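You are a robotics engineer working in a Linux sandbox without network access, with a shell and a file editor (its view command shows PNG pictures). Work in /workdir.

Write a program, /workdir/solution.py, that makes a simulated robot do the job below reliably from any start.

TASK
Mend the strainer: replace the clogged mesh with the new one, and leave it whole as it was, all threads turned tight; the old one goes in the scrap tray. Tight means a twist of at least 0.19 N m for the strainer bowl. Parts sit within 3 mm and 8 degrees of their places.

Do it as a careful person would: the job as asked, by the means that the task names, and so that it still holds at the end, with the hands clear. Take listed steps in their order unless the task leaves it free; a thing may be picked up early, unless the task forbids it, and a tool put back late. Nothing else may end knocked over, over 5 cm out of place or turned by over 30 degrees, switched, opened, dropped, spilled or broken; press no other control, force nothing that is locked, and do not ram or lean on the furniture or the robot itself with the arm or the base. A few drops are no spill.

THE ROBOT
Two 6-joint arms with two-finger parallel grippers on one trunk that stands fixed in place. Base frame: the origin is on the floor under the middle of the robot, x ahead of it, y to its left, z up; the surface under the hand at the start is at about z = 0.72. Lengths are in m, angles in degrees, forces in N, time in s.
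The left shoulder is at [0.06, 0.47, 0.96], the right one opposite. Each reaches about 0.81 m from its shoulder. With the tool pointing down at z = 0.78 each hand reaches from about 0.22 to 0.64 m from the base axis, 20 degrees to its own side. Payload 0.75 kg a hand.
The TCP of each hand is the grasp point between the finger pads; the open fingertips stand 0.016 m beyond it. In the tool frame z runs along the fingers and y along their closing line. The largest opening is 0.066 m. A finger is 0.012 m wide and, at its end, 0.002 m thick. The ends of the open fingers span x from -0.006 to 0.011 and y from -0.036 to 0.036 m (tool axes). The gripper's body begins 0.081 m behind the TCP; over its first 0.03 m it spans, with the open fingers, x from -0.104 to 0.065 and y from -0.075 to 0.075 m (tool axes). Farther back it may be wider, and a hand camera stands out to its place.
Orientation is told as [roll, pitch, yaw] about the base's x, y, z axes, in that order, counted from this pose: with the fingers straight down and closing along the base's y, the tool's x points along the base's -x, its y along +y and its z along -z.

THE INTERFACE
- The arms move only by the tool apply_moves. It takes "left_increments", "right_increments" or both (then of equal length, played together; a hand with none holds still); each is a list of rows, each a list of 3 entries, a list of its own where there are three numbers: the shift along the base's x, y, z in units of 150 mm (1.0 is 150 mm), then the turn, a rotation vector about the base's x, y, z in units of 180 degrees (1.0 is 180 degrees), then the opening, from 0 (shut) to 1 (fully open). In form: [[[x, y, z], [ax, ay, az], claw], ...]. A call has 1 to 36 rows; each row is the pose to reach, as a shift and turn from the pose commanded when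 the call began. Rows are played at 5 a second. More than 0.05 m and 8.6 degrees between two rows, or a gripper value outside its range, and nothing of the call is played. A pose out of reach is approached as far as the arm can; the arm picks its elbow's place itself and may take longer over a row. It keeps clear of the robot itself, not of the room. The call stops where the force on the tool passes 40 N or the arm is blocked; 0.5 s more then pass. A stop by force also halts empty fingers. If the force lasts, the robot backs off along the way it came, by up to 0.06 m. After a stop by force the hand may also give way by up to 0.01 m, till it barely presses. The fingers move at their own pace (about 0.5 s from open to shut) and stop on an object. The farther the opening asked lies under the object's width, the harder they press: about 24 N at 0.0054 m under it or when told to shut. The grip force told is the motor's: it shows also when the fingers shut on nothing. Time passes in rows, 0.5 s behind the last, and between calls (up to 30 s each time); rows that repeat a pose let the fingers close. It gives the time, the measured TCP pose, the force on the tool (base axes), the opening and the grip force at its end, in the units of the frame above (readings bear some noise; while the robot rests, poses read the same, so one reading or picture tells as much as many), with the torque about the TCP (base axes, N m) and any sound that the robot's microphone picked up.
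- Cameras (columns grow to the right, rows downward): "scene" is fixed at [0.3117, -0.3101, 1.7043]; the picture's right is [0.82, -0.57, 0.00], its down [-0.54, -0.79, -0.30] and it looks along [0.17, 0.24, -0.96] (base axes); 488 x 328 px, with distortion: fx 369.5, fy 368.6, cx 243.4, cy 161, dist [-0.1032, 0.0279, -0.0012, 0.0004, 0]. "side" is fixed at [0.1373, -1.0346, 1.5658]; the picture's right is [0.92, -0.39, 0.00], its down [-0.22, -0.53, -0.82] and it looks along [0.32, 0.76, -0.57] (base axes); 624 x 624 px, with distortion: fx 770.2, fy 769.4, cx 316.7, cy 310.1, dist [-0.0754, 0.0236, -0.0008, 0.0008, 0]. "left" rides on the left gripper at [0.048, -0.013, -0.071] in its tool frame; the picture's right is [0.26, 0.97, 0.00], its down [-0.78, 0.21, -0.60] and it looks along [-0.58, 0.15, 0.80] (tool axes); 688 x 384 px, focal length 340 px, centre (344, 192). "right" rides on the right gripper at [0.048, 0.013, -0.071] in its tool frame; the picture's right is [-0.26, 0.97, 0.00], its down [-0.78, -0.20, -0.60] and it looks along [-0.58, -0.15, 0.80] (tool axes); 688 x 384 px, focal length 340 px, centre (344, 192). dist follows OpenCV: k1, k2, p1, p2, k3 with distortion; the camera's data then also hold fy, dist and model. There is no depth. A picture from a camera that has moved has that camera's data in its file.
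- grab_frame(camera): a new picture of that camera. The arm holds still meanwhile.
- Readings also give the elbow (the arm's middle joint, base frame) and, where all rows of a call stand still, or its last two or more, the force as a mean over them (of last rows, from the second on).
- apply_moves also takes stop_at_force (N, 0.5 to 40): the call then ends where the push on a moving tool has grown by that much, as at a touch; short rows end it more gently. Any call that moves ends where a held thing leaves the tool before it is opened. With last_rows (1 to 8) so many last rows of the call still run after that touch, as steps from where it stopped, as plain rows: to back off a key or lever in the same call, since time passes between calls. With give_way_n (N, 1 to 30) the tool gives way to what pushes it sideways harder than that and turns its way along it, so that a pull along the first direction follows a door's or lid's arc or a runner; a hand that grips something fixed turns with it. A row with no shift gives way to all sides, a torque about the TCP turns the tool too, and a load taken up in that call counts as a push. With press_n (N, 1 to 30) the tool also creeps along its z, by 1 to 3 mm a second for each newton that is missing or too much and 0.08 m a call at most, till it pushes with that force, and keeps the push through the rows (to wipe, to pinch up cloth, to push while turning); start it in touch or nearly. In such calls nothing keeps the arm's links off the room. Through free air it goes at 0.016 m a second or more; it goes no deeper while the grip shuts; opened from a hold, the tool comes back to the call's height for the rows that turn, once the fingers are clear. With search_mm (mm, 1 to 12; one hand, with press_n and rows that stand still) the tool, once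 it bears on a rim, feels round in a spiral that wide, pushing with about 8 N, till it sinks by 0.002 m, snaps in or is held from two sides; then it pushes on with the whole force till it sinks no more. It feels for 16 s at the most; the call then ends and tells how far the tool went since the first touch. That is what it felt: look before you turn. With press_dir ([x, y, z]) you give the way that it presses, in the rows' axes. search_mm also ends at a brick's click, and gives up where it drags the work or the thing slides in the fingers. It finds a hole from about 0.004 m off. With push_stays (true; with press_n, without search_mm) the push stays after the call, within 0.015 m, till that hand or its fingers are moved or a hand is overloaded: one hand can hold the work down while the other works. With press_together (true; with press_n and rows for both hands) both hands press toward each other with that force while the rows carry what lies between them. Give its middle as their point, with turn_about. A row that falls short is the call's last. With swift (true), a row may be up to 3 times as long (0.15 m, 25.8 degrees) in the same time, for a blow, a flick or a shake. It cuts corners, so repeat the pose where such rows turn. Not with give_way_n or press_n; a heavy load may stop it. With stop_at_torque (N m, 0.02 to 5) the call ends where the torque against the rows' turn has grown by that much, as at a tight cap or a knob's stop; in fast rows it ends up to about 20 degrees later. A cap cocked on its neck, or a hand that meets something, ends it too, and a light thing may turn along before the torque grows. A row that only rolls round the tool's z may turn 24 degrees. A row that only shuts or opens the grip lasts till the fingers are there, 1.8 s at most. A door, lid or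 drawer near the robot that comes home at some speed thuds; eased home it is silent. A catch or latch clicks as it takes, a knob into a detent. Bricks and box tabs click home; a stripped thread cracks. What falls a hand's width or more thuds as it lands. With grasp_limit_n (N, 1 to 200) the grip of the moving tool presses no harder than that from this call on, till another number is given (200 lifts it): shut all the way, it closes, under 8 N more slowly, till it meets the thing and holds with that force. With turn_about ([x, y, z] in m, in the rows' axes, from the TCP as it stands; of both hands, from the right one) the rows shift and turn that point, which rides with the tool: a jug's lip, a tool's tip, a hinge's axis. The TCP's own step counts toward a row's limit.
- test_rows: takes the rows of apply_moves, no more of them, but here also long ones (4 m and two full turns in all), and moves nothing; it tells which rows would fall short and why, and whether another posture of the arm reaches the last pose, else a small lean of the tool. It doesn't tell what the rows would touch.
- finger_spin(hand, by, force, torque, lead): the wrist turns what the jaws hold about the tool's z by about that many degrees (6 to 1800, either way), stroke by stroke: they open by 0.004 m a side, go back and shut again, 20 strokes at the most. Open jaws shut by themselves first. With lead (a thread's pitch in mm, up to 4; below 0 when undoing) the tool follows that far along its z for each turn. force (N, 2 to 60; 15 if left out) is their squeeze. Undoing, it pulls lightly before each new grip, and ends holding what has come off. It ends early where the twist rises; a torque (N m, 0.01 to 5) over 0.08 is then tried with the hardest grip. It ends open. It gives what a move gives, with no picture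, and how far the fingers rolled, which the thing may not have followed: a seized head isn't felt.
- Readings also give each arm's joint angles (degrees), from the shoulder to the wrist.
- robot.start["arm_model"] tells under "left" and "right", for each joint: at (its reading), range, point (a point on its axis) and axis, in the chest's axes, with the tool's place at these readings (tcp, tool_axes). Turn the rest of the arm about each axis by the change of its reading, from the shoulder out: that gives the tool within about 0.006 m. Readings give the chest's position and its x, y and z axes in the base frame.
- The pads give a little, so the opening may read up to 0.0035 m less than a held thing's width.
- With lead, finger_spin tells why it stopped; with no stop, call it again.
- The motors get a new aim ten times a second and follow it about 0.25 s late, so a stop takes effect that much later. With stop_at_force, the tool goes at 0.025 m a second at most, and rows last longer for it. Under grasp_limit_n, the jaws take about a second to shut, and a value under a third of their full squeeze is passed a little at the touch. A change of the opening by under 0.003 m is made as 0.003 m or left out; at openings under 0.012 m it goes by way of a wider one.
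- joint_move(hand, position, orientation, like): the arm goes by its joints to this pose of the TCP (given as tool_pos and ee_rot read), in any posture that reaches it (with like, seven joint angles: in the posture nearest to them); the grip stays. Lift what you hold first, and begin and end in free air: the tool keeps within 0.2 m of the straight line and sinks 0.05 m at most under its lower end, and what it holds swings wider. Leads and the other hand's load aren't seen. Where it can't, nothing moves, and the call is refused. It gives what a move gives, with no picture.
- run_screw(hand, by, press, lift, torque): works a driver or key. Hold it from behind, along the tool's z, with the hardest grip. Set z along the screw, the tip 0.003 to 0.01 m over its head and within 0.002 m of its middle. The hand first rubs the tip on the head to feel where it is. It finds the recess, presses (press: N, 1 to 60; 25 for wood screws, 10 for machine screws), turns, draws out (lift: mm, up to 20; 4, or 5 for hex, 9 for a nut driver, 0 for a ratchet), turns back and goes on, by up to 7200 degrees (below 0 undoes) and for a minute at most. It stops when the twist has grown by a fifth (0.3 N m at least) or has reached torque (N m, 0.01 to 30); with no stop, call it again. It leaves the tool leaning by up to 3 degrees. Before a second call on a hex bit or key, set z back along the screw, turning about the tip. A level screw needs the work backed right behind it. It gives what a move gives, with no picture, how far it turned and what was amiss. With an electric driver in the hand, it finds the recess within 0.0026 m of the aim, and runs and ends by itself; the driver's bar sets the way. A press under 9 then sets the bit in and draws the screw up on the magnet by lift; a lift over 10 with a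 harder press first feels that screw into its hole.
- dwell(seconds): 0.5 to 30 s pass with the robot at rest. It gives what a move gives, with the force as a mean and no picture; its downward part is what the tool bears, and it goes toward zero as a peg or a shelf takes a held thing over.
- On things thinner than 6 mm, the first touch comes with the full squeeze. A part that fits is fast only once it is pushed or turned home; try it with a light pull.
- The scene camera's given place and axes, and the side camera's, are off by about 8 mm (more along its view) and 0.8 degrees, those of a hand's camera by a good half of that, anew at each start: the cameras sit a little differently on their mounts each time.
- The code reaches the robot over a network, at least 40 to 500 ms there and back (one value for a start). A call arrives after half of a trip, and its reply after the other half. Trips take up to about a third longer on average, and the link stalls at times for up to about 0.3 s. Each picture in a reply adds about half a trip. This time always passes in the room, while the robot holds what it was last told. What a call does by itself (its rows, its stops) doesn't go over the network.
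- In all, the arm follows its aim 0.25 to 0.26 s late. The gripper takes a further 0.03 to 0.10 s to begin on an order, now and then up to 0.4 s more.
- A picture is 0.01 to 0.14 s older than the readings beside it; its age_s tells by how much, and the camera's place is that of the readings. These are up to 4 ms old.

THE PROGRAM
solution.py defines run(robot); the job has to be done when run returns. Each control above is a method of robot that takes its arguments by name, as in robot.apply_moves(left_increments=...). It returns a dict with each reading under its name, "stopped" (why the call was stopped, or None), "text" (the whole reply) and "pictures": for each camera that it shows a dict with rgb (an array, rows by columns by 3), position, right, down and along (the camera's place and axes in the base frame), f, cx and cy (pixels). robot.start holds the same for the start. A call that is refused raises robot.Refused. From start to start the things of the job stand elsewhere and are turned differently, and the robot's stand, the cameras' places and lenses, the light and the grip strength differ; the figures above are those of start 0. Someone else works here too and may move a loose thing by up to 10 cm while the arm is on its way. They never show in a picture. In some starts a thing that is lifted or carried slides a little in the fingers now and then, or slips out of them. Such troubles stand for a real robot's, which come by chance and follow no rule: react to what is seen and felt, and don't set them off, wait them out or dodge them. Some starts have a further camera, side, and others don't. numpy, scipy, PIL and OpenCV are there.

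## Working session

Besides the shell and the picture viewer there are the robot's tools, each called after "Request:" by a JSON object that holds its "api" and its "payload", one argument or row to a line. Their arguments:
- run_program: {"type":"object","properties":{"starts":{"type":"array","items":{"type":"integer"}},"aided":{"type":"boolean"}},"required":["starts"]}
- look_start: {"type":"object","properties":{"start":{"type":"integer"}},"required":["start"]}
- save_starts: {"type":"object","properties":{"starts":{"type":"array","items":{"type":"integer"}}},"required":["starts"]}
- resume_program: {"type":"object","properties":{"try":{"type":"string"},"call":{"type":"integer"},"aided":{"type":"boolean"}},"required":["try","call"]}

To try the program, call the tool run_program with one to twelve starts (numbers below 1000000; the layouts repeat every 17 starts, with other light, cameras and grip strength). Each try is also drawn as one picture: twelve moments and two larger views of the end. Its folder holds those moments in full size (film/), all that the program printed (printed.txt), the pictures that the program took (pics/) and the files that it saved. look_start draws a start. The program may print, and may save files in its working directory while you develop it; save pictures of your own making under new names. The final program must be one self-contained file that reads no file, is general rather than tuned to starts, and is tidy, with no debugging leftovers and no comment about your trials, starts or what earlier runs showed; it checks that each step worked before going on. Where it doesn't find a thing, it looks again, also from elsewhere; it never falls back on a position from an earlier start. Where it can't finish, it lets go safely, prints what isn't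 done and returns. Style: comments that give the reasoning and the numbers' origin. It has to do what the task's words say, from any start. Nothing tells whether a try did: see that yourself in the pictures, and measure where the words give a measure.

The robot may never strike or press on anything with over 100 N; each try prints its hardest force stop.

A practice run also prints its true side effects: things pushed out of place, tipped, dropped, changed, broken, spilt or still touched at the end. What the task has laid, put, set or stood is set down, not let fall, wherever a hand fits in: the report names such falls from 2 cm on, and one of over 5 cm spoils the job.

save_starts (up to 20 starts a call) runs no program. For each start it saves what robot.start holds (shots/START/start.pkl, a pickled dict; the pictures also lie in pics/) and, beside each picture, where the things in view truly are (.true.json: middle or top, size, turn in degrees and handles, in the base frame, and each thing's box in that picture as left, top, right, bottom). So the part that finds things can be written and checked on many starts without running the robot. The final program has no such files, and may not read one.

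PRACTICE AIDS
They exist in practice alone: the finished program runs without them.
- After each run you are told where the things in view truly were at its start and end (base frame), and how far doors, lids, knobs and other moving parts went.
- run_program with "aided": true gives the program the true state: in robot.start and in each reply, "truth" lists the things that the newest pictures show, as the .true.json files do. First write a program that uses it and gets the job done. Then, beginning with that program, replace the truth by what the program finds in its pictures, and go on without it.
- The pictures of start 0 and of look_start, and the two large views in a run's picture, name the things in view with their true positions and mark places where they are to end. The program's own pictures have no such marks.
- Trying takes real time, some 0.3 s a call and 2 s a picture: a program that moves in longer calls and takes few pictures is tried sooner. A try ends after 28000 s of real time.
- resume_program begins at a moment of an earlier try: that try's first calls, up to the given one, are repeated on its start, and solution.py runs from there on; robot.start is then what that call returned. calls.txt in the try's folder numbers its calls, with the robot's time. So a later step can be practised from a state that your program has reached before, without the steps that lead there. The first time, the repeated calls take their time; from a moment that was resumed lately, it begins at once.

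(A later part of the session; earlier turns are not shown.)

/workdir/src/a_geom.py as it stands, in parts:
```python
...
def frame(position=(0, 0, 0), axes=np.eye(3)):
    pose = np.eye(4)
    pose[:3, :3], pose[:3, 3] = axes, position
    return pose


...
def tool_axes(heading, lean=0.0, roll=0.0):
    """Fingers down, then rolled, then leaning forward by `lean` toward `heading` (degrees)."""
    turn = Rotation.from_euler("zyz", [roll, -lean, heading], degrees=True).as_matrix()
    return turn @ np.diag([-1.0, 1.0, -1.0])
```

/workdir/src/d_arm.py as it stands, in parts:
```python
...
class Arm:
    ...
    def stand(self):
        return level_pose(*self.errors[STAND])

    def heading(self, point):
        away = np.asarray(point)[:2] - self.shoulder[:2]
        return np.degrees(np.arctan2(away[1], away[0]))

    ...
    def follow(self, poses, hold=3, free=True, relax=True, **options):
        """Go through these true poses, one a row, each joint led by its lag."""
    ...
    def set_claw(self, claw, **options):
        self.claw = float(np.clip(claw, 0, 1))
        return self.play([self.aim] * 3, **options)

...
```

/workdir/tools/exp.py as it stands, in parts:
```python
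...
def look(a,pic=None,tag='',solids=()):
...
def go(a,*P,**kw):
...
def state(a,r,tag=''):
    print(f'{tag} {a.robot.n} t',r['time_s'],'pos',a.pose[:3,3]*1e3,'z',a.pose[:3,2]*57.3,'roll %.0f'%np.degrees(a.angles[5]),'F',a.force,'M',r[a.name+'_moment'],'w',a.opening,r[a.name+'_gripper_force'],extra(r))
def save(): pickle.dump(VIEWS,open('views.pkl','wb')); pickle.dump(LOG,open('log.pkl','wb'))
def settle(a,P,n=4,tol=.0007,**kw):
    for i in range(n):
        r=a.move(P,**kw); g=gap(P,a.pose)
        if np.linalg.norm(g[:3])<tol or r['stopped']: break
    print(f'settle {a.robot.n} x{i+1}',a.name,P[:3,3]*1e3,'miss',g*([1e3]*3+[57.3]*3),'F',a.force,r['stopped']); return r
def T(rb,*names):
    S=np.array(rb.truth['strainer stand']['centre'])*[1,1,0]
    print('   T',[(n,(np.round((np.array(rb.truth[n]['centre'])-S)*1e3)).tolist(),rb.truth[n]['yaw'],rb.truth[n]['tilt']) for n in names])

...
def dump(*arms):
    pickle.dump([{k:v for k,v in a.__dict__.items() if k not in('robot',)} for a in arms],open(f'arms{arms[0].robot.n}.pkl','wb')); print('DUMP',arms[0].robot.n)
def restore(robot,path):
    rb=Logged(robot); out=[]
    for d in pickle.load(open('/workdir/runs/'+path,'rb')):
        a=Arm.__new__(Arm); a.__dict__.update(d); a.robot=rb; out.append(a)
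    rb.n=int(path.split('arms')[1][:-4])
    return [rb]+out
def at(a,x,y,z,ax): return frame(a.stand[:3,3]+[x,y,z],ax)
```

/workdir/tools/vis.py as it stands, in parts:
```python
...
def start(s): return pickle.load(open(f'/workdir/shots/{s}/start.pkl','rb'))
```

```bash
cd /workdir; cat tools/exp.py tools/devlog.py tools/last.sh tools/vw.py tools/ov.py; cat solution.py
```

```text
import sys,glob
sys.path.insert(0,'/workdir/tools')
from devlog import *
for f in sorted(glob.glob('/workdir/src/[a-y]_*.py')): exec(compile(open(f).read(),f,'exec'))
VIEWS=[]
def setup(robot,S=None):
    rb=Logged(robot)
    if S is None: S=np.array(rb.truth['strainer stand']['centre'])*[1,1,0]
    A={h:Arm(rb,h,frame(S)) for h in('left','right')}
    for h,a in A.items():
        print(h,a.find_mount(rb.start['pictures'][h]),a.mount[:3,3]*1000); look(a,rb.start['pictures'][h])
    for a in A.values(): a.wake()
    return rb,A['left'],A['right']
def look(a,pic=None,tag='',solids=()):
    p0=a.pose; v=a.look(pic,solids); g=gap(p0,a.pose)
    print(f'  look#{len(VIEWS)} call {a.robot.n}',tag,a.name,'hits',v.fit.hits,'/',len(v.fit.used),'stand',a.errors[STAND]*[1e3,1e3,57.3],'change',g*([1e3]*3+[57.3]*3),'sd',np.sqrt(np.diag(v.fit.covariance))[:3]*1e3)
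    VIEWS.append(dict(picture=v.picture,pose=v.pose,tool=a.pose,tag=tag,opening=a.opening,truth=dict(a.robot.truth),mount=a.mount,stand=a.stand,hand=a.name)); return v
def go(a,*P,**kw):
    r=a.move(*P,**kw); print(f'go {a.robot.n}',a.name,P[-1][:3,3]*1e3,'miss',gap(P[-1],a.pose)*([1e3]*3+[57.3]*3),'F',a.force,'tau',a.torques,'lag',np.degrees(a.aim-a.angles),'w',a.opening,r['stopped']); return r
def extra(r):
    return [l for l in r['text'].split('\n') if not l.startswith(('left_','right_','chest','time_s'))]
def state(a,r,tag=''):
    print(f'{tag} {a.robot.n} t',r['time_s'],'pos',a.pose[:3,3]*1e3,'z',a.pose[:3,2]*57.3,'roll %.0f'%np.degrees(a.angles[5]),'F',a.force,'M',r[a.name+'_moment'],'w',a.opening,r[a.name+'_gripper_force'],extra(r))
def save(): pickle.dump(VIEWS,open('views.pkl','wb')); pickle.dump(LOG,open('log.pkl','wb'))
def settle(a,P,n=4,tol=.0007,**kw):
    for i in range(n):
        r=a.move(P,**kw); g=gap(P,a.pose)
        if np.linalg.norm(g[:3])<tol or r['stopped']: break
    print(f'settle {a.robot.n} x{i+1}',a.name,P[:3,3]*1e3,'miss',g*([1e3]*3+[57.3]*3),'F',a.force,r['stopped']); return r
def T(rb,*names):
    S=np.array(rb.truth['strainer stand']['centre'])*[1,1,0]
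    print('   T',[(n,(np.round((np.array(rb.truth[n]['centre'])-S)*1e3)).tolist(),rb.truth[n]['yaw'],rb.truth[n]['tilt']) for n in names])

def roll(R,H,a0,a1,z0,z1,**kw):
    n=int(abs(a1-a0)/7.5)+1
    P=[frame(R.stand[:3,3]+[0,0,z0+(z1-z0)*k/n],tool_axes(H,0,a0+(a1-a0)*k/n)) for k in range(1,n+1)]
    r=R.follow(P,free=R.claw>0,**kw); state(R,r,'roll'); return r
def dump(*arms):
    pickle.dump([{k:v for k,v in a.__dict__.items() if k not in('robot',)} for a in arms],open(f'arms{arms[0].robot.n}.pkl','wb')); print('DUMP',arms[0].robot.n)
def restore(robot,path):
    rb=Logged(robot); out=[]
    for d in pickle.load(open('/workdir/runs/'+path,'rb')):
        a=Arm.__new__(Arm); a.__dict__.update(d); a.robot=rb; out.append(a)
    rb.n=int(path.split('arms')[1][:-4])
    return [rb]+out
def at(a,x,y,z,ax): return frame(a.stand[:3,3]+[x,y,z],ax)
import pickle, numpy as np, time
np.set_printoptions(precision=2,suppress=True,linewidth=200)
LOG=[]
class Logged:
    def __init__(s,robot): s.r=robot; s.start=robot.start; s.Refused=robot.Refused; s.n=0; s.truth={}; s.note(robot.start)
    def note(s,r):
        for t in r.get('truth',[]) or []:
            if 'centre' in t: s.truth[t['name']]=t
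    def __getattr__(s,k):
        f=getattr(s.r,k)
        def g(**kw):
            r=f(**kw); s.n+=1; s.note(r); LOG.append((k,kw,{a:b for a,b in r.items() if a!='pictures'})); return r
        return g
    def tr(s,*names):
        return {n:(s.truth[n]['centre'],s.truth[n]['yaw'],s.truth[n]['tilt']) for n in names}
#!/bin/bash
# print the newest run's output, compactly
d=$(ls -dt /workdir/runs/* | head -${2:-1} | tail -1); echo $d; sed -e 's/  */ /g' -e 's/\[ /[/g' -e 's/ \]/]/g' -e 's/"[a-z]* joints allow[^"]*"//' $d/printed.txt | grep -vE "${1:-^ZZZ}" | cut -c1-250
import sys; sys.path.insert(0,'/workdir/tools')
from vis import *
V=pickle.load(open(f'/workdir/runs/{sys.argv[1]}/views.pkl','rb')); sc=float(sys.argv[2]); cols=int(sys.argv[3])
ims=[]
for i in sys.argv[4:]:
    im=cv2.resize(V[int(i)]['picture']['rgb'][:,:,::-1],None,fx=sc,fy=sc,interpolation=cv2.INTER_CUBIC if sc>=1 else cv2.INTER_AREA); cv2.putText(im,i,(5,20),0,.6,(0,255,255),2); ims.append(im)
tile(ims,cols)
import sys; sys.path.insert(0,'/workdir/tools')
from exp import *
import vis
def overlay(v,sc=2,extra=()):
    view=View(v['picture'],v['pose']); im=cv2.resize(v['picture']['rgb'][:,:,::-1],None,fx=sc,fy=sc,interpolation=cv2.INTER_CUBIC)
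    def dots(P,col):
        for q in (view.project(P)+.5)*sc-.5:
            if np.abs(q).max()<1e4: cv2.circle(im,tuple((q*16).astype(int)),12,col,-1,cv2.LINE_AA,4)
    dots(board_edges(view.pose[:3,3])[0],(0,255,0)); dots(apply(v['stand'],stand_edges(apply(np.linalg.inv(v['stand']),view.pose[:3,3]))[0]),(0,255,0))
    for c,r in extra: dots(apply(v['stand'],vis.circle(c,r,40)),(0,0,255))
    return im
if __name__=='__main__':
    V=pickle.load(open(f'/workdir/runs/{sys.argv[1]}/views.pkl','rb'))
    vis.tile([overlay(V[int(i)],1.4,[([0,0,.865],.007),([0,0,.852],.016),([0,0,.875],.025),([0,0,.786],.025)]) for i in sys.argv[2:]],2)
import sys; sys.path.insert(0,'/workdir/tools')
from exp import *
def run(robot):
  D=[]
  try:
    rb,L,R=setup(robot)
    go(L,shifted(L.pose,[0,.15,.0]))
    H=R.heading([0,0]); ax=tool_axes(H)
    go(R,frame([-.01,-.01,.91],ax)); base=R.aim.copy(); rng=np.random.default_rng(0)
    def rec(tag): D.append(dict(tag=tag,aim=R.aim,q=R.angles,tau=R.torques,t=R.reply['time_s'],raw=np.array(R.reply['right_joint angles'])[JOINTS],C=R.chain(R.aim)[0]))
    for i in range(24):
        d=np.radians(rng.uniform(-1,1,6)*[0,.6*(i%4>1),.3,0,0,0])
        R.play([base+d]*(4 if i<16 else 12)); rec('stick')
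        if i%4==3: R.play([R.aim]*4); rec('again')
  finally: pickle.dump(D,open('d.pkl','wb'))
```

View /workdir/start0/pics/000_side.png

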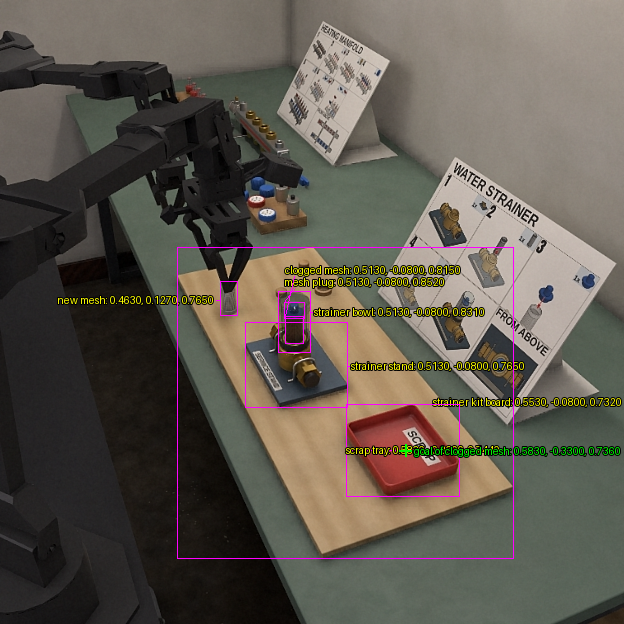

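```bash
cd /workdir; ls runs shots | head -100; cat tools/vis.py; ls shots/3 shots/3/pics; cat shots/3/pics/000_scene.true.json | head -120
```

```text
runs:
002_start3
005_start1
005_start2
005_start5
006_start1
006_start3
006_start8
007_start3
008_start1
008_start22
008_start3
009_start3
010_start3
011_start3
012_start3
013_start3
014_start3
015_start3
016_start3
017_start3
018_start3
019_start22

shots:
0
1
10
11
12
13
14
15
16
17
18
19
2
20
21
22
23
24
25
26
27
28
29
3
30
31
32
33
34
35
36
37
38
39
4
40
41
42
43
44
45
46
47
48
49
5
50
51
52
53
54
55
56
6
7
8
9
import numpy as np, cv2, pickle, json, glob
from scipy.spatial.transform import Rotation as Rot
class Cam:
    def __init__(s,pic):
        s.rgb=pic.get('rgb'); s.p=np.array(pic['position'],float)
        M=np.array([pic['right'],pic['down'],pic['along']],float); u,_,v=np.linalg.svd(M); s.M=u@v
        s.f=np.array([pic['f'],pic.get('fy',pic['f'])]); s.c=np.array([pic['cx'],pic['cy']]); s.dist=np.array(pic.get('dist',np.zeros(5)),float)
    def project(s,P):
        q=(np.asarray(P,float)-s.p)@s.M.T; z=np.maximum(q[...,2:],1e-3); n=q[...,:2]/z
        if s.dist.any():
            k1,k2,p1,p2,k3=s.dist; x,y=n[...,0],n[...,1]; r=x*x+y*y; g=1+k1*r+k2*r*r+k3*r**3
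            n=np.stack([x*g+2*p1*x*y+p2*(r+2*x*x),y*g+p1*(r+2*y*y)+2*p2*x*y],-1)
        return n*s.f+s.c
    def ray(s,px):
        n=(np.asarray(px,float)-s.c)/s.f
        if s.dist.any(): n=cv2.undistortPoints(n.reshape(-1,1,2),np.eye(3),s.dist).reshape(n.shape)
        d=np.concatenate([n,np.ones(n.shape[:-1]+(1,))],-1)@s.M
        return d/np.linalg.norm(d,axis=-1,keepdims=True)
    def on(s,px,z):
        d=s.ray(px); return s.p+d*((z-s.p[2])/d[...,2:])
def circle(c,r,n=60):
    a=np.linspace(0,2*np.pi,n+1); return np.array(c)+r*np.stack([np.cos(a),np.sin(a),0*a],-1)
def rect(c,hx,hy,n=20):
    C=np.array([[-hx,-hy,0],[hx,-hy,0],[hx,hy,0],[-hx,hy,0],[-hx,-hy,0]])+c
    return np.vstack([np.linspace(C[i],C[i+1],n) for i in range(4)])
def draw(im,cam,P,sc=1,col=(0,255,0)):
    ok=((P-cam.p)@cam.M[2])>0.01
    q=(cam.project(P)+0.5)*sc-0.5
    for i in range(len(q)-1):
        if ok[i] and ok[i+1] and np.abs(q[i:i+2]).max()<2e4: cv2.line(im,tuple((q[i]*16).astype(int)),tuple((q[i+1]*16).astype(int)),col,1,cv2.LINE_AA,4)
def big(cam,sc): return cv2.resize(cam.rgb[:,:,::-1],None,fx=sc,fy=sc,interpolation=cv2.INTER_CUBIC)
def tile(ims,cols,name='/workdir/view/m.png'):
    ims=list(ims)
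    H=max(i.shape[0] for i in ims); W=max(i.shape[1] for i in ims)
    ims=[cv2.copyMakeBorder(i,0,H-i.shape[0],0,W-i.shape[1],0) for i in ims]
    while len(ims)%cols: ims.append(np.zeros_like(ims[0]))
    cv2.imwrite(name,np.vstack([np.hstack(ims[i:i+cols]) for i in range(0,len(ims),cols)]))
def truth(s):
    T={}
    for f in glob.glob(f'/workdir/shots/{s}/pics/*.true.json'):
        for t in json.load(open(f))['things']:
            if 'centre' in t: T[t['name']]=np.array(t['centre'])
    return T
def start(s): return pickle.load(open(f'/workdir/shots/{s}/start.pkl','rb'))
shots/3:
pics
start.pkl

shots/3/pics:
000_left.json
000_left.png
000_left.true.json
000_right.json
000_right.png
000_right.true.json
000_scene.json
000_scene.png
000_scene.true.json
000_side.json
000_side.png
000_side.true.json
{"time_s": 0.0, "things": [{"name": "new mesh", "centre": [0.495, 0.131, 0.765], "size": [0.029, 0.029, 0.066], "yaw": -26.0, "tilt": 0, "foot_top_z": [0.732, 0.798], "box": [148, 189, 157, 201]}, {"name": "mesh plug", "centre": [0.413, -0.13, 0.852], "size": [0.032, 0.032, 0.025], "yaw": -90.0, "tilt": 0, "foot_top_z": [0.84, 0.865], "box": [241, 154, 252, 165]}, {"name": "strainer bowl", "centre": [0.413, -0.13, 0.831], "size": [0.05, 0.05, 0.089], "yaw": -90.0, "tilt": 0, "foot_top_z": [0.786, 0.875], "box": [236, 149, 257, 174]}, {"name": "clogged mesh", "centre": [0.413, -0.13, 0.815], "size": [0.029, 0.029, 0.066], "yaw": -90.0, "tilt": 0, "foot_top_z": [0.782, 0.848]}, {"name": "scrap tray", "top": [0.483, -0.38, 0.736], "size": [0.134, 0.114], "yaw": -90.0}, {"name": "strainer stand", "centre": [0.413, -0.13, 0.765], "size": [0.17, 0.12, 0.066], "yaw": -90.0, "tilt": 0, "foot_top_z": [0.732, 0.798], "box": [212, 138, 282, 203]}, {"name": "scrap tray", "centre": [0.483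, -0.38, 0.744], "size": [0.14, 0.12, 0.025], "yaw": -90.0, "tilt": 0, "foot_top_z": [0.732, 0.757], "box": [271, 79, 328, 133]}, {"name": "strainer kit board", "centre": [0.453, -0.13, 0.732], "size": [0.74, 0.3, 0.024], "yaw": -90.0, "tilt": 0, "foot_top_z": [0.72, 0.744], "box": [112, 62, 363, 274]}]}
```

```bash
cd /workdir; tail -12 runs/018_start3/printed.txt | cut -c1-260; tail -5 runs/018_start3/calls.txt | cut -c1-200
cat > solution.py <<'EOF'
import sys; sys.path.insert(0,'/workdir/tools')
from exp import *
def rollf(R,H,a0,a1,z0,z1,step=7.5,**kw):
    n=int(abs(a1-a0)/step)+1
    P=[frame(R.stand[:3,3]+[0,0,z0+(z1-z0)*k/n],tool_axes(H,0,a0+(a1-a0)*k/n)) for k in range(1,n+1)]
    r=R.follow(P,free=R.claw>0,**kw); state(R,r,'roll'); return r
def run(robot):
  try:
    rb,L,R=restore(robot,'018_start3/arms214.pkl')
    H=R.heading([0,0]); ax=tool_axes(H)
    look(R); T(rb,'strainer bowl')
    go(R,at(R,0,0,.7925+.0585-.001,ax),pace=.003,free=False); look(R); T(rb,'strainer bowl')
    R.set_claw(1); look(R); T(rb,'strainer bowl')
    z=.863
    go(R,at(R,0,0,z,ax),pace=.005)
    a=0
    for k in range(5):
        rollf(R,H,a,150,z,z); look(R)
        settle(R,at(R,0,0,z,tool_axes(H,0,150)))
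        R.set_claw(0,grasp_limit_n=200); dump(L,R)
        a=150
        for j in range(3):
            r=rollf(R,H,a,a-100,z,z-.00055,stop_at_torque=.22); z-=.00055
            a-=100
            if r['stopped']: break
        look(R); T(rb,'strainer bowl','strainer stand')
        if r['stopped']: break
        R.set_claw(1)
    dump(L,R)
  finally: save()
EOF
```

```text
  look#15 call 203  right hits 103 / 126 stand [-0.2   0.71  0.31] change [-0.21 -0.27 -0.17 -0.02  0.01 -0.05] sd [0.43 0.69 0.22]
   T [('strainer bowl', [0.0, 0.0, 837.0], 29.0, 0)]
go 204 right [ -2.28   2.87 864.51] miss [-0.   -0.19  0.03  0.   -0.09 -0.1 ] F [ 2.1  2.9 -1.6] tau [-0.27 -1.16 -0.05] lag [ 0.04 -1.39 -0.41  0.1   0.05 -0.21] w 0.0475 None
settle 207 x3 right [ -3.32   3.95 861.51] miss [-0.27  0.01  2.55  0.14 -0.24  0.08] F [-1.  -1.1 -1. ] None
  look#16 call 208  right hits 82 / 125 stand [-0.2   0.74  0.31] change [ 1.69  1.49 -0.5   0.01  0.1  -0.01] sd [0.52 0.71 0.28]
   T [('strainer bowl', [-1.0, 5.0, 851.0], 29.0, 1)]
go 209 right [ -3.32   3.98 845.51] miss [ 1.42  1.87  9.18  0.6  -0.54  0.08] F [-1.6 -0.3  6.7] tau [-0.46  3.42  1.68] lag [ 0.01 -0.71  0.1  -0.   -0.51  0.05] w 0.0475 None
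  look#17 call 210  right hits 90 / 120 stand [-0.21  0.74  0.31] change [ 0.52 -0.2   0.36  0.05  0.11  0.11] sd [0.48 0.71 0.26]
   T [('strainer bowl', [-1.0, 6.0, 842.0], 29.0, 0)]
go 211 right [ -3.33   3.98 864.51] miss [ 0.73 -0.05 -0.01  0.18 -0.17  0.17] F [ 3.6  3.2 -0.6] tau [ 0.16 -0.79  0.38] lag [ 0.1  -1.49 -0.42  0.04  0.23  0.21] w 0.0475 None
settle 214 x3 right [ -0.21   0.74 861.51] miss [-0.05  0.38  0.67  0.05 -0.03 -0.13] F [-1.  -1.2 -1.8] None
DUMP 214
210 421.3 s grab_frame
211 424.0 s apply_moves
212 426.0 s apply_moves
213 427.9 s apply_moves
214 429.9 s apply_moves
```

Request:
{"api": "resume_program", "payload": {
  "try": "018_start3",
  "call": 214,
  "aided": true
}}

```text
start 3: the program ran to its end; ended at 616 s after 70 calls; force stops 0; side effects: none; picture: runs/020_start3/film.png
truly, at the start (base frame, m): new mesh middle [0.495, 0.131, 0.765], turned -26.0 degrees; mesh plug middle [0.413, -0.13, 0.852], turned -90.0 degrees; strainer bowl middle [0.413, -0.13, 0.831], turned -90.0 degrees; clogged mesh middle [0.413, -0.13, 0.815], turned -90.0 degrees; scrap tray top [0.483, -0.38, 0.736], turned -90.0 degrees; strainer stand middle [0.413, -0.13, 0.765], turned -90.0 degrees; scrap tray middle [0.483, -0.38, 0.744], turned -90.0 degrees; strainer kit board middle [0.453, -0.13, 0.732], turned -90.0 degrees
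truly, at the end (base frame, m): new mesh middle [0.495, 0.131, 0.765], turned -26.0 degrees; mesh plug middle [0.351, -0.301, 0.744], turned -103.0 degrees; strainer bowl middle [0.332, -0.407, 0.776], turned -8.0 degrees; clogged mesh middle [0.468, -0.382, 0.769], turned -124.0 degrees; scrap tray top [0.483, -0.38, 0.736], turned -90.0 degrees; strainer stand middle [0.413, -0.13, 0.765], turned -90.0 degrees; strainer kit board middle [0.453, -0.13, 0.732], turned -90.0 degrees; scrap tray middle [0.483, -0.38, 0.744], turned -90.0 degrees; leaflet middle [0.765, -0.152, 0.853], turned -88.0 degrees; blue thermometer middle [0.548, 0.374, 0.743], turned -90.0 degrees; air vent middle [0.61, 0.374, 0.762], turned -90.0 degrees; red thermometer middle [0.548, 0.446, 0.743], turned -90.0 degrees; square parts block middle [0.579, 0.41, 0.733], turned -90.0 degrees; air vent middle [0.61, 0.446, 0.762], turned -90.0 degrees
 F [ 2.   2.1 -0.2] M [-0.09, 0.18, -0.03] w 0.0657 0.1 ["right joints allow a turn about the tool's z of: [320.0, -20.0]"]
  look#9 call 261  right hits 104 / 104 stand [-0.56  0.37  0.28] change [ 0.29  0.64  0.15 -0.12  0.    0.03] sd [0.75 0.87 0.41]
settle 265 x4 right [ -0.56   0.37 858.05] miss [ 3.23  2.72  2.66  0.4  -0.81  0.21] F [-0.1  0.1 -0.6] None
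DUMP 266
roll 267 t 567.3 pos [  0.12   1.66 857.37] z [ -0.16  -0.19 -57.3 ] roll -48 F [ 1.2  1.9 -0.6] M [-0.14, 0.06, -0.02] w 0.0 21.6 ["right joints allow a turn about the tool's z of: [220.0, -120.0]"]
roll 268 t 571.8 pos [  0.18   1.16 856.48] z [ -0.33   0.55 -57.3 ] roll 51 F [-0.7 -1.  -1.4] M [-0.05, 0.12, 0.02] w 0.0 21.9 ["right joints allow a turn about the tool's z of: [120.0, -220.0]"]
roll 269 t 576.4 pos [  1.2    1.1  857.24] z [  0.19   0.57 -57.3 ] roll 151 F [3.2 2.9 0.4] M [-0.07, 0.14, -0.02] w 0.0 22.1 ["right joints allow a turn about the tool's z of: [20.0, -320.0]"]
  look#10 call 270  right hits 109 / 109 stand [-0.6   0.36  0.28] change [ 0.16 -0.43 -0.16  0.07  0.04 -0.01] sd [0.72 0.84 0.33]
   T [('strainer bowl', [-81.0, -277.0, 776.0], -8.0, 0), ('strainer stand', [0.0, 0.0, 765.0], -90.0, 0)]
roll 273 t 589.3 pos [  0.17   1.91 856.86] z [  0.55   0.39 -57.3 ] roll -148 F [ 1.9  2.2 -0.2] M [-0.13, 0.1, -0.03] w 0.0657 0.0 ["right joints allow a turn about the tool's z of: [320.0, -20.0]"]
  look#11 call 274  right hits 103 / 103 stand [-0.62  0.38  0.28] change [ 0.22  0.53  0.09 -0.11  0.02  0.03] sd [0.72 0.85 0.4 ]
settle 278 x4 right [ -0.62   0.38 856.4 ] miss [ 2.1   0.96  0.94  0.19 -0.56  0.01] F [ 0.7  0.  -0.2] None
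DUMP 279
roll 280 t 604.1 pos [  2.65   2.62 857.41] z [  0.11   0.01 -57.3 ] roll -48 F [ 3.   3.4 -0.4] M [-0.12, 0.19, -0.05] w 0.0 21.0 ["right joints allow a turn about the tool's z of: [220.0, -120.0]"]
roll 281 t 608.8 pos [  2.19   1.15 854.  ] z [ -0.15   0.45 -57.3 ] roll 51 F [-2.6 -2.3 -1.8] M [0.13, -0.09, 0.04] w 0.0 20.9 ["right joints allow a turn about the tool's z of: [120.0, -220.0]"]
roll 282 t 613.3 pos [  2.8    1.01 856.  ] z [  0.5    0.78 -57.29] roll 151 F [3.8 2.1 0.1] M [-0.12, 0.22, 0.03] w 0.0 20.8 ["right joints allow a turn about the tool's z of: [20.0, -320.0]"]
  look#12 call 283  right hits 110 / 110 stand [-0.64  0.38  0.28] change [-0.04 -0.54 -0.21  0.05  0.04 -0.03] sd [0.7  0.83 0.33]
   T [('strainer bowl', [-81.0, -277.0, 776.0], -8.0, 0), ('strainer stand', [0.0, 0.0, 765.0], -90.0, 0)]
DUMP 284
```

```bash
cd /workdir; head -12 runs/020_start3/printed.txt | cut -c1-260; head -5 runs/020_start3/calls.txt; wc -l runs/018_start3/calls.txt; head -3 runs/018_start3/calls.txt;  grep -n "w 0.0" runs/018_start3/printed.txt | cut -c1-200 | head -30
```

```text
  look#0 call 215  right hits 66 / 136 stand [-0.2   0.73  0.31] change [-2.54 -1.88 -1.84 -0.15  0.02  0.  ] sd [0.49 0.73 0.26]
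   T [('strainer bowl', [-81.0, -277.0, 776.0], -8.0, 0)]
go 216 right [ -0.2    0.73 850.  ] miss [-0.68  0.4  -1.76 -0.03  0.31 -0.08] F [-1.  -0.6 -0.7] tau [-0.14 -0.25 -0.33] lag [-0.03 -1.73  0.06 -0.16 -0.21 -0.02] w 0.0 None
  look#1 call 217  right hits 64 / 72 stand [-0.2   0.67  0.31] change [ 0.58  0.71  2.03 -0.03 -0.14 -0.03] sd [0.47 0.74 0.24]
   T [('strainer bowl', [-81.0, -277.0, 776.0], -8.0, 0)]
  look#2 call 219  right hits 126 / 137 stand [-0.19  0.65  0.31] change [-0.22 -0.07  0.14  0.06 -0.11 -0.06] sd [0.42 0.67 0.21]
   T [('strainer bowl', [-81.0, -277.0, 776.0], -8.0, 0)]
go 220 right [ -0.19   0.65 863.  ] miss [-2.03 -1.28 -3.3  -0.32  0.58  0.  ] F [-4.4 -4.  -2.8] tau [-0.13 -0.8  -1.46] lag [-0.01 -1.7  -0.32 -0.14 -0.26  0.08] w 0.0661 None
roll 221 t 443.1 pos [ -0.81   0.17 859.95] z [  0.24  -0.13 -57.3 ] roll -148 F [4.  4.8 0.6] M [-0.16, 0.08, 0.02] w 0.0661 0.0 ["right joints allow a turn about the tool's z of: [320.0, -20.0]"]
  look#3 call 222  right hits 108 / 110 stand [-0.31  0.34  0.31] change [ 4.38  0.03  0.4  -0.16  0.76  0.02] sd [0.9  0.93 0.47]
settle 226 x4 right [ -0.31   0.34 863.  ] miss [ 0.65  0.85  0.25  0.3  -0.36 -0.05] F [-1.1 -0.5 -0.7] None
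DUMP 227
1 1.5 s joint_move
2 2.5 s joint_move
3 5.3 s apply_moves
4 8.5 s apply_moves
5 8.7 s grab_frame
214 runs/018_start3/calls.txt
1 1.5 s joint_move
2 2.5 s joint_move
3 5.3 s apply_moves
1:go 160 right [  70. -250.  820.] miss [ 0.39 -0.42  1.3   0.03 -0.12  0.04] F [-0.5 -0.7 -0.4] tau [ 0.25 -0.14 -0.21] lag [ 0.03 -1.12 -0.43  0.02 -0.03  0.05] w 0.0277 None
3:go 162 right [  70. -250.  786.] miss [ 2.68  0.61  5.79  0.19 -0.49 -0.22] F [1.3 0.3 7.3] tau [0.   3.15 1.93] lag [-0.02 -0.66 -0.01 -0.08 -0.4  -0.16] w 0.0274 None
6:go 165 right [  70. -250.  880.] miss [-0.55 -1.04  0.31  0.09 -0.23 -0.13] F [-3.3 -0.2 -0.6] tau [-0.24  0.13 -0.6 ] lag [ 0.09 -0.94 -0.79 -0.02  0.37 -0.01] w 0.0654 None
8:go 167 right [ -0.22   0.36 830.  ] miss [-1.18 -0.43 -0.06 -0.2   0.27  0.07] F [-5.1 -4.8 -1.2] tau [-0.1  -0.12 -1.27] lag [-0.02 -1.15 -0.45 -0.04 -0.23  0.02] w 0.0654 None
10:go 169 right [ -61. -280.  900.] miss [-0.06 -0.83  3.72  0.11 -0.58  0.23] F [ 0.1 -0.8 -0.2] tau [ 0.24 -0.05 -0.06] lag [ 0.14 -0.35 -0.42  0.04 -0.09  0.33] w 0.0654 None
12:go 171 right [ -61. -280.  850.] miss [-0.89 -0.16  0.6  -0.07  0.11 -0.05] F [ 0.4 -0.3 -0.4] tau [ 0.12 -0.15 -0.02] lag [-0.   -0.77 -0.43  0.07 -0.23 -0.07] w 0.0654 None
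17:grip 178 t 361.2 pos [ -61.42 -280.54  789.43] z [ -0.11  -0.11 -57.3 ] roll 3 F [ 1.4   0.28 -0.04] M [-0.02, 0.2, -0.04] w 0.0475 30.3 ["right joints allow a turn about the tool's z of: [170.0, -
20:go 180 right [ -61. -280.  880.] miss [-1.44 -0.11 -1.11 -0.05  0.34 -0.05] F [ 1.6  0.5 -1.9] tau [-0.04 -0.78 -0.16] lag [ 0.03 -0.87 -0.21 -0.03 -0.16 -0.01] w 0.0475 None
23:go 182 right [ -0.2    0.58 880.  ] miss [-2.02 -1.19 -6.86 -0.76  0.74 -0.04] F [ 1.6  2.  -0.4] tau [-0.14 -0.49  0.15] lag [-0.02 -1.45 -0.18  0.02 -0.32 -0.09] w 0.0475 None
30:go 188 right [ -0.22   0.68 845.51] miss [-0.66 -0.47  4.62 -0.25  0.12  0.12] F [-5.  -5.6  8.1] tau [0.21 4.68 1.31] lag [ 0.02 -0.85 -0.17  0.11 -1.04  0.07] w 0.0475 None
33:go 190 right [ -0.22   0.67 864.51] miss [ 0.08  0.95 -4.43 -0.15  0.02  0.05] F [ 2.9  2.5 -1.9] tau [ 0.14 -1.32 -0.09] lag [-0.04 -1.77 -0.41  0.11  0.26 -0.06] w 0.0475 None
37:go 195 right [ -1.26   1.76 845.51] miss [ 3.6   4.36  9.45  1.08 -1.05  0.11] F [3.4 5.6 6. ] tau [-0.76  2.38  2.41] lag [-0.04 -0.73  0.2  -0.05  0.03  0.03] w 0.0475 None
40:go 197 right [ -1.25   1.77 864.51] miss [ 1.61  1.14  0.62  0.28 -0.42  0.02] F [4.7 5.5 0.6] tau [-0.27 -0.45  0.97] lag [ 0.01 -1.42 -0.38  0.09  0.3  -0.06] w 0.0475 None
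44:go 202 right [ -2.29   2.86 845.51] miss [ 1.7  -2.41  4.33 -0.15 -0.27 -0.24] F [-4.6 -6.   2.6] tau [ 0.49  1.95 -0.21] lag [ 0.26 -0.96 -0.29  0.36 -0.48 -0.23] w 0.0475 None
47:go 204 right [ -2.28   2.87 864.51] miss [-0.   -0.19  0.03  0.   -0.09 -0.1 ] F [ 2.1  2.9 -1.6] tau [-0.27 -1.16 -0.05] lag [ 0.04 -1.39 -0.41  0.1   0.05 -0.21] w 0.0475 None
51:go 209 right [ -3.32   3.98 845.51] miss [ 1.42  1.87  9.18  0.6  -0.54  0.08] F [-1.6 -0.3  6.7] tau [-0.46  3.42  1.68] lag [ 0.01 -0.71  0.1  -0.   -0.51  0.05] w 0.0475 None
54:go 211 right [ -3.33   3.98 864.51] miss [ 0.73 -0.05 -0.01  0.18 -0.17  0.17] F [ 3.6  3.2 -0.6] tau [ 0.16 -0.79  0.38] lag [ 0.1  -1.49 -0.42  0.04  0.23  0.21] w 0.0475 None
```

View /workdir/runs/020_start3/film.png

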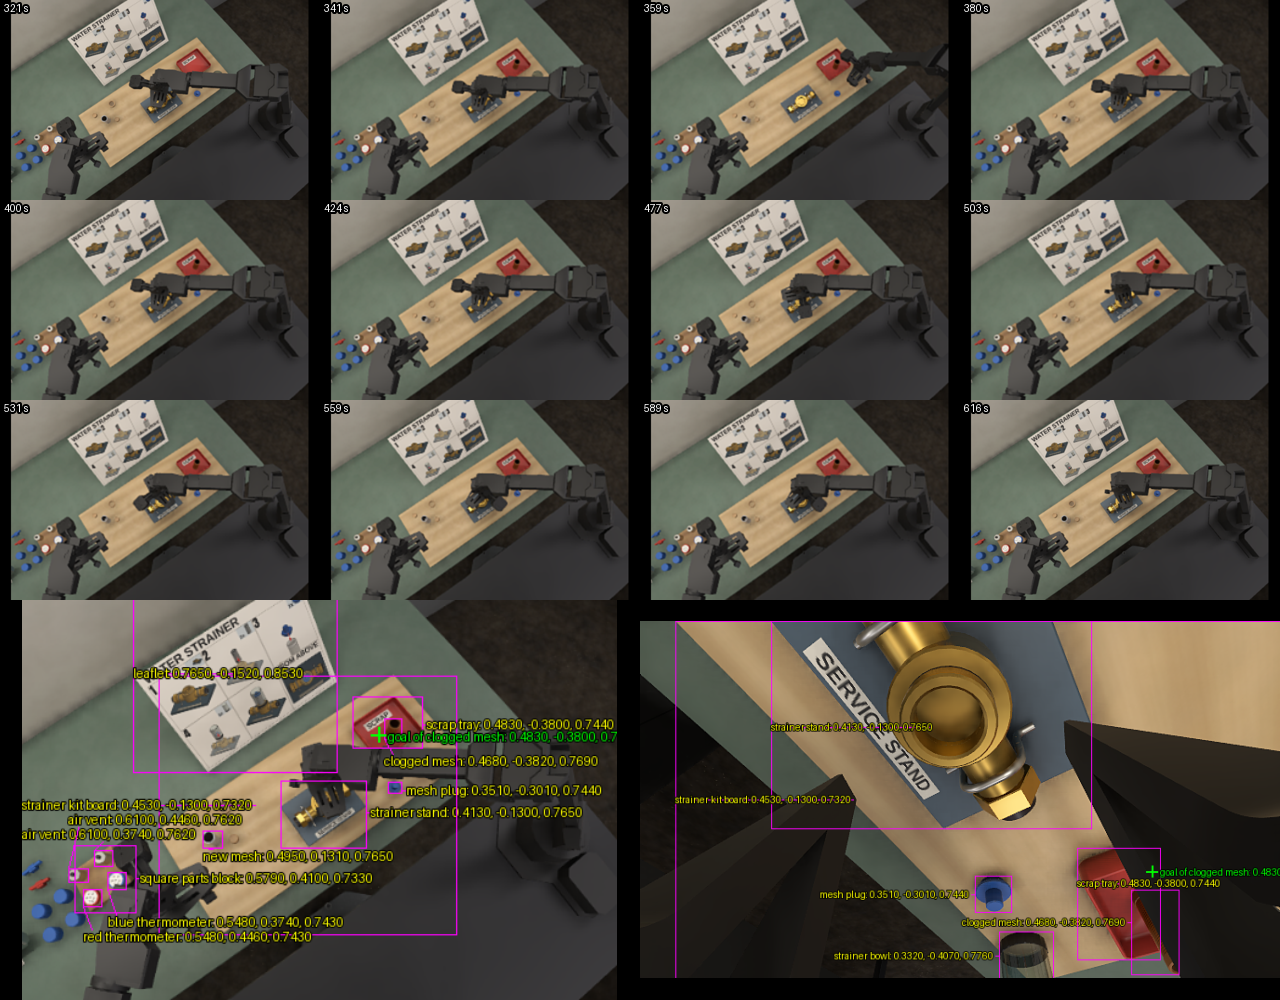

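```bash
cd /workdir; sed -e 's/  */ /g' runs/018_start3/printed.txt | head -24 | cut -c1-220; ls runs/018_start3 runs/020_start3 runs/020_start3/film
```

```text
go 160 right [ 70. -250. 820.] miss [ 0.39 -0.42 1.3 0.03 -0.12 0.04] F [-0.5 -0.7 -0.4] tau [ 0.25 -0.14 -0.21] lag [ 0.03 -1.12 -0.43 0.02 -0.03 0.05] w 0.0277 None
 look#0 call 161 mesh over tray right hits 19 / 27 stand [-0.24 0.3 0.3 ] change [0. 0. 0. 0. 0. 0.] sd [1.05 1. 0.81]
go 162 right [ 70. -250. 786.] miss [ 2.68 0.61 5.79 0.19 -0.49 -0.22] F [1.3 0.3 7.3] tau [0. 3.15 1.93] lag [-0.02 -0.66 -0.01 -0.08 -0.4 -0.16] w 0.0274 None
 look#1 call 164 right hits 33 / 33 stand [-0.24 0.34 0.3 ] change [-0.77 -0.54 -0.53 0.01 0.07 -0.02] sd [1.32 1.16 0.93]
 T [('clogged mesh', [55.0, -252.0, 769.0], -124.0, 0)]
go 165 right [ 70. -250. 880.] miss [-0.55 -1.04 0.31 0.09 -0.23 -0.13] F [-3.3 -0.2 -0.6] tau [-0.24 0.13 -0.6 ] lag [ 0.09 -0.94 -0.79 -0.02 0.37 -0.01] w 0.0654 None
 look#2 call 166 right hits 45 / 46 stand [-0.22 0.36 0.31] change [ 0.07 0.26 0.36 0.04 -0.06 0.08] sd [0.89 1.27 1.11]
go 167 right [ -0.22 0.36 830. ] miss [-1.18 -0.43 -0.06 -0.2 0.27 0.07] F [-5.1 -4.8 -1.2] tau [-0.1 -0.12 -1.27] lag [-0.02 -1.15 -0.45 -0.04 -0.23 0.02] w 0.0654 None
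 look#3 call 168 socket right hits 103 / 115 stand [-0.2 0.37 0.31] change [ 0.96 0.16 -0.19 0.01 0.03 -0.02] sd [0.43 0.74 0.22]
go 169 right [ -61. -280. 900.] miss [-0.06 -0.83 3.72 0.11 -0.58 0.23] F [ 0.1 -0.8 -0.2] tau [ 0.24 -0.05 -0.06] lag [ 0.14 -0.35 -0.42 0.04 -0.09 0.33] w 0.0654 None
 look#4 call 170 right hits 87 / 94 stand [-0.2 0.58 0.3 ] change [ 0.59 0.6 -0.6 -0.04 -0.1 -0.01] sd [1.05 0.81 0.63]
go 171 right [ -61. -280. 850.] miss [-0.89 -0.16 0.6 -0.07 0.11 -0.05] F [ 0.4 -0.3 -0.4] tau [ 0.12 -0.15 -0.02] lag [-0. -0.77 -0.43 0.07 -0.23 -0.07] w 0.0654 None
 look#5 call 172 right hits 66 / 67 stand [-0.2 0.57 0.3 ] change [-0.28 0.02 0.12 -0.01 0.02 -0.02] sd [1.31 0.74 0.7 ]
 T [('strainer bowl', [-61.0, -280.0, 776.0], -2.0, 0)]
settle 176 x4 right [ -61. -280. 790.] miss [-0.79 -0.03 -0.56 0.06 0.23 -0.06] F [ 0.5 -0.3 -0.4] None
 look#6 call 177 right hits 19 / 20 stand [-0.2 0.57 0.3 ] change [0. 0. 0. 0. 0. 0.] sd [1.63 1.03 1.02]
grip 178 t 361.2 pos [ -61.42 -280.54 789.43] z [ -0.11 -0.11 -57.3 ] roll 3 F [ 1.4 0.28 -0.04] M [-0.02, 0.2, -0.04] w 0.0475 30.3 ["right joints allow a turn about the tool's z of: [170.0, -170.0]"]
 look#7 call 179 right hits 12 / 12 stand [-0.2 0.57 0.3 ] change [0. 0. 0. 0. 0. 0.] sd [1.93 1.24 1.31]
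 T [('strainer bowl', [-61.0, -279.0, 777.0], -2.0, 0)]
go 180 right [ -61. -280. 880.] miss [-1.44 -0.11 -1.11 -0.05 0.34 -0.05] F [ 1.6 0.5 -1.9] tau [-0.04 -0.78 -0.16] lag [ 0.03 -0.87 -0.21 -0.03 -0.16 -0.01] w 0.0475 None
 look#8 call 181 right hits 60 / 70 stand [-0.2 0.58 0.3 ] change [ 0.22 0.17 -0.2 0.02 -0.04 0.03] sd [1.74 1.01 0.73]
 T [('strainer bowl', [-61.0, -278.0, 866.0], -2.0, 0)]
go 182 right [ -0.2 0.58 880. ] miss [-2.02 -1.19 -6.86 -0.76 0.74 -0.04] F [ 1.6 2. -0.4] tau [-0.14 -0.49 0.15] lag [-0.02 -1.45 -0.18 0.02 -0.32 -0.09] w 0.0475 None
 look#9 call 183 right hits 110 / 143 stand [-0.22 0.68 0.31] change [-0.4 -0.74 0.87 0.02 0.04 -0.02] sd [0.52 0.72 0.3 ]
runs/018_start3:
arms183.pkl
arms214.pkl
calls.txt
film
film.png
log.pkl
pics
printed.txt
solution.py
views.pkl

runs/020_start3:
arms227.pkl
arms240.pkl
arms253.pkl
arms266.pkl
arms279.pkl
arms284.pkl
calls.txt
film
film.png
log.pkl
pics
printed.txt
solution.py
views.pkl

runs/020_start3/film:
00_321s.png
01_341s.png
02_359s.png
03_380s.png
04_400s.png
05_424s.png
06_477s.png
07_503s.png
08_531s.png
09_559s.png
10_589s.png
11_616s.png
```

```bash
cd /workdir; python3 - <<'EOF'
import pickle,numpy as np
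s=pickle.load(open('shots/0/start.pkl','rb'))
for h in('left','right'): print(h,{k:np.round(v,3).tolist() for k,v in s['arm_model'][h].items() if k in('range','at','axis','point')})
print([k for k in s.keys()])
EOF
python3 tools/vw.py 018_start3 0.8 2 0 1 2 3 5 6 7 9
```

```text
left {'at': [55.32, 33.82, 0.0, 49.36, 0.01, 97.76, 55.25], 'range': [[-175.0, 175.0], [-104.0, 70.0], [0.0, 0.0], [2.0, 178.0], [-175.0, 175.0], [-105.0, 126.0], [-175.0, 175.0]], 'point': [[0.06, 0.47, -0.048], [0.06, 0.47, 0.0], [0.06, 0.47, 0.0], [0.183, 0.292, 0.216], [0.296, 0.129, 0.24], [0.353, 0.047, 0.252], [0.352, 0.048, 0.147]], 'axis': [[0.0, 0.0, -1.0], [0.822, 0.569, 0.0], [0.0, 0.0, 0.0], [0.822, 0.569, 0.0], [-0.565, 0.817, -0.119], [0.822, 0.569, -0.0], [0.009, -0.013, 1.0]]}
right {'at': [40.25, 5.98, 0.0, 84.76, 0.13, 90.08, 40.07], 'range': [[-175.0, 175.0], [-104.0, 70.0], [0.0, 0.0], [2.0, 178.0], [-175.0, 175.0], [-105.0, 126.0], [-175.0, 175.0]], 'point': [[0.06, -0.47, -0.048], [0.06, -0.47, 0.0], [0.06, -0.47, 0.0], [0.129, -0.412, 0.292], [0.282, -0.282, 0.29], [0.358, -0.218, 0.288], [0.357, -0.218, 0.184]], 'axis': [[0.0, 0.0, 1.0], [-0.646, 0.763, 0.0], [0.0, 0.0, 0.0], [-0.646, 0.763, 0.0], [0.763, 0.646, -0.013], [-0.646, 0.763, 0.002], [-0.012, -0.008, -1.0]]}
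['stopped', 'text', 'time_s', 'left_tool_pos', 'left_ee_rot', 'left_contact_force', 'left_moment', 'left_gripper_width', 'left_gripper_force', 'left_joint angles', 'left_elbow', 'right_tool_pos', 'right_ee_rot', 'right_contact_force', 'right_moment', 'right_gripper_width', 'right_gripper_force', 'right_joint angles', 'right_elbow', 'chest position', 'chest axes', 'pictures', 'arm_model']
```

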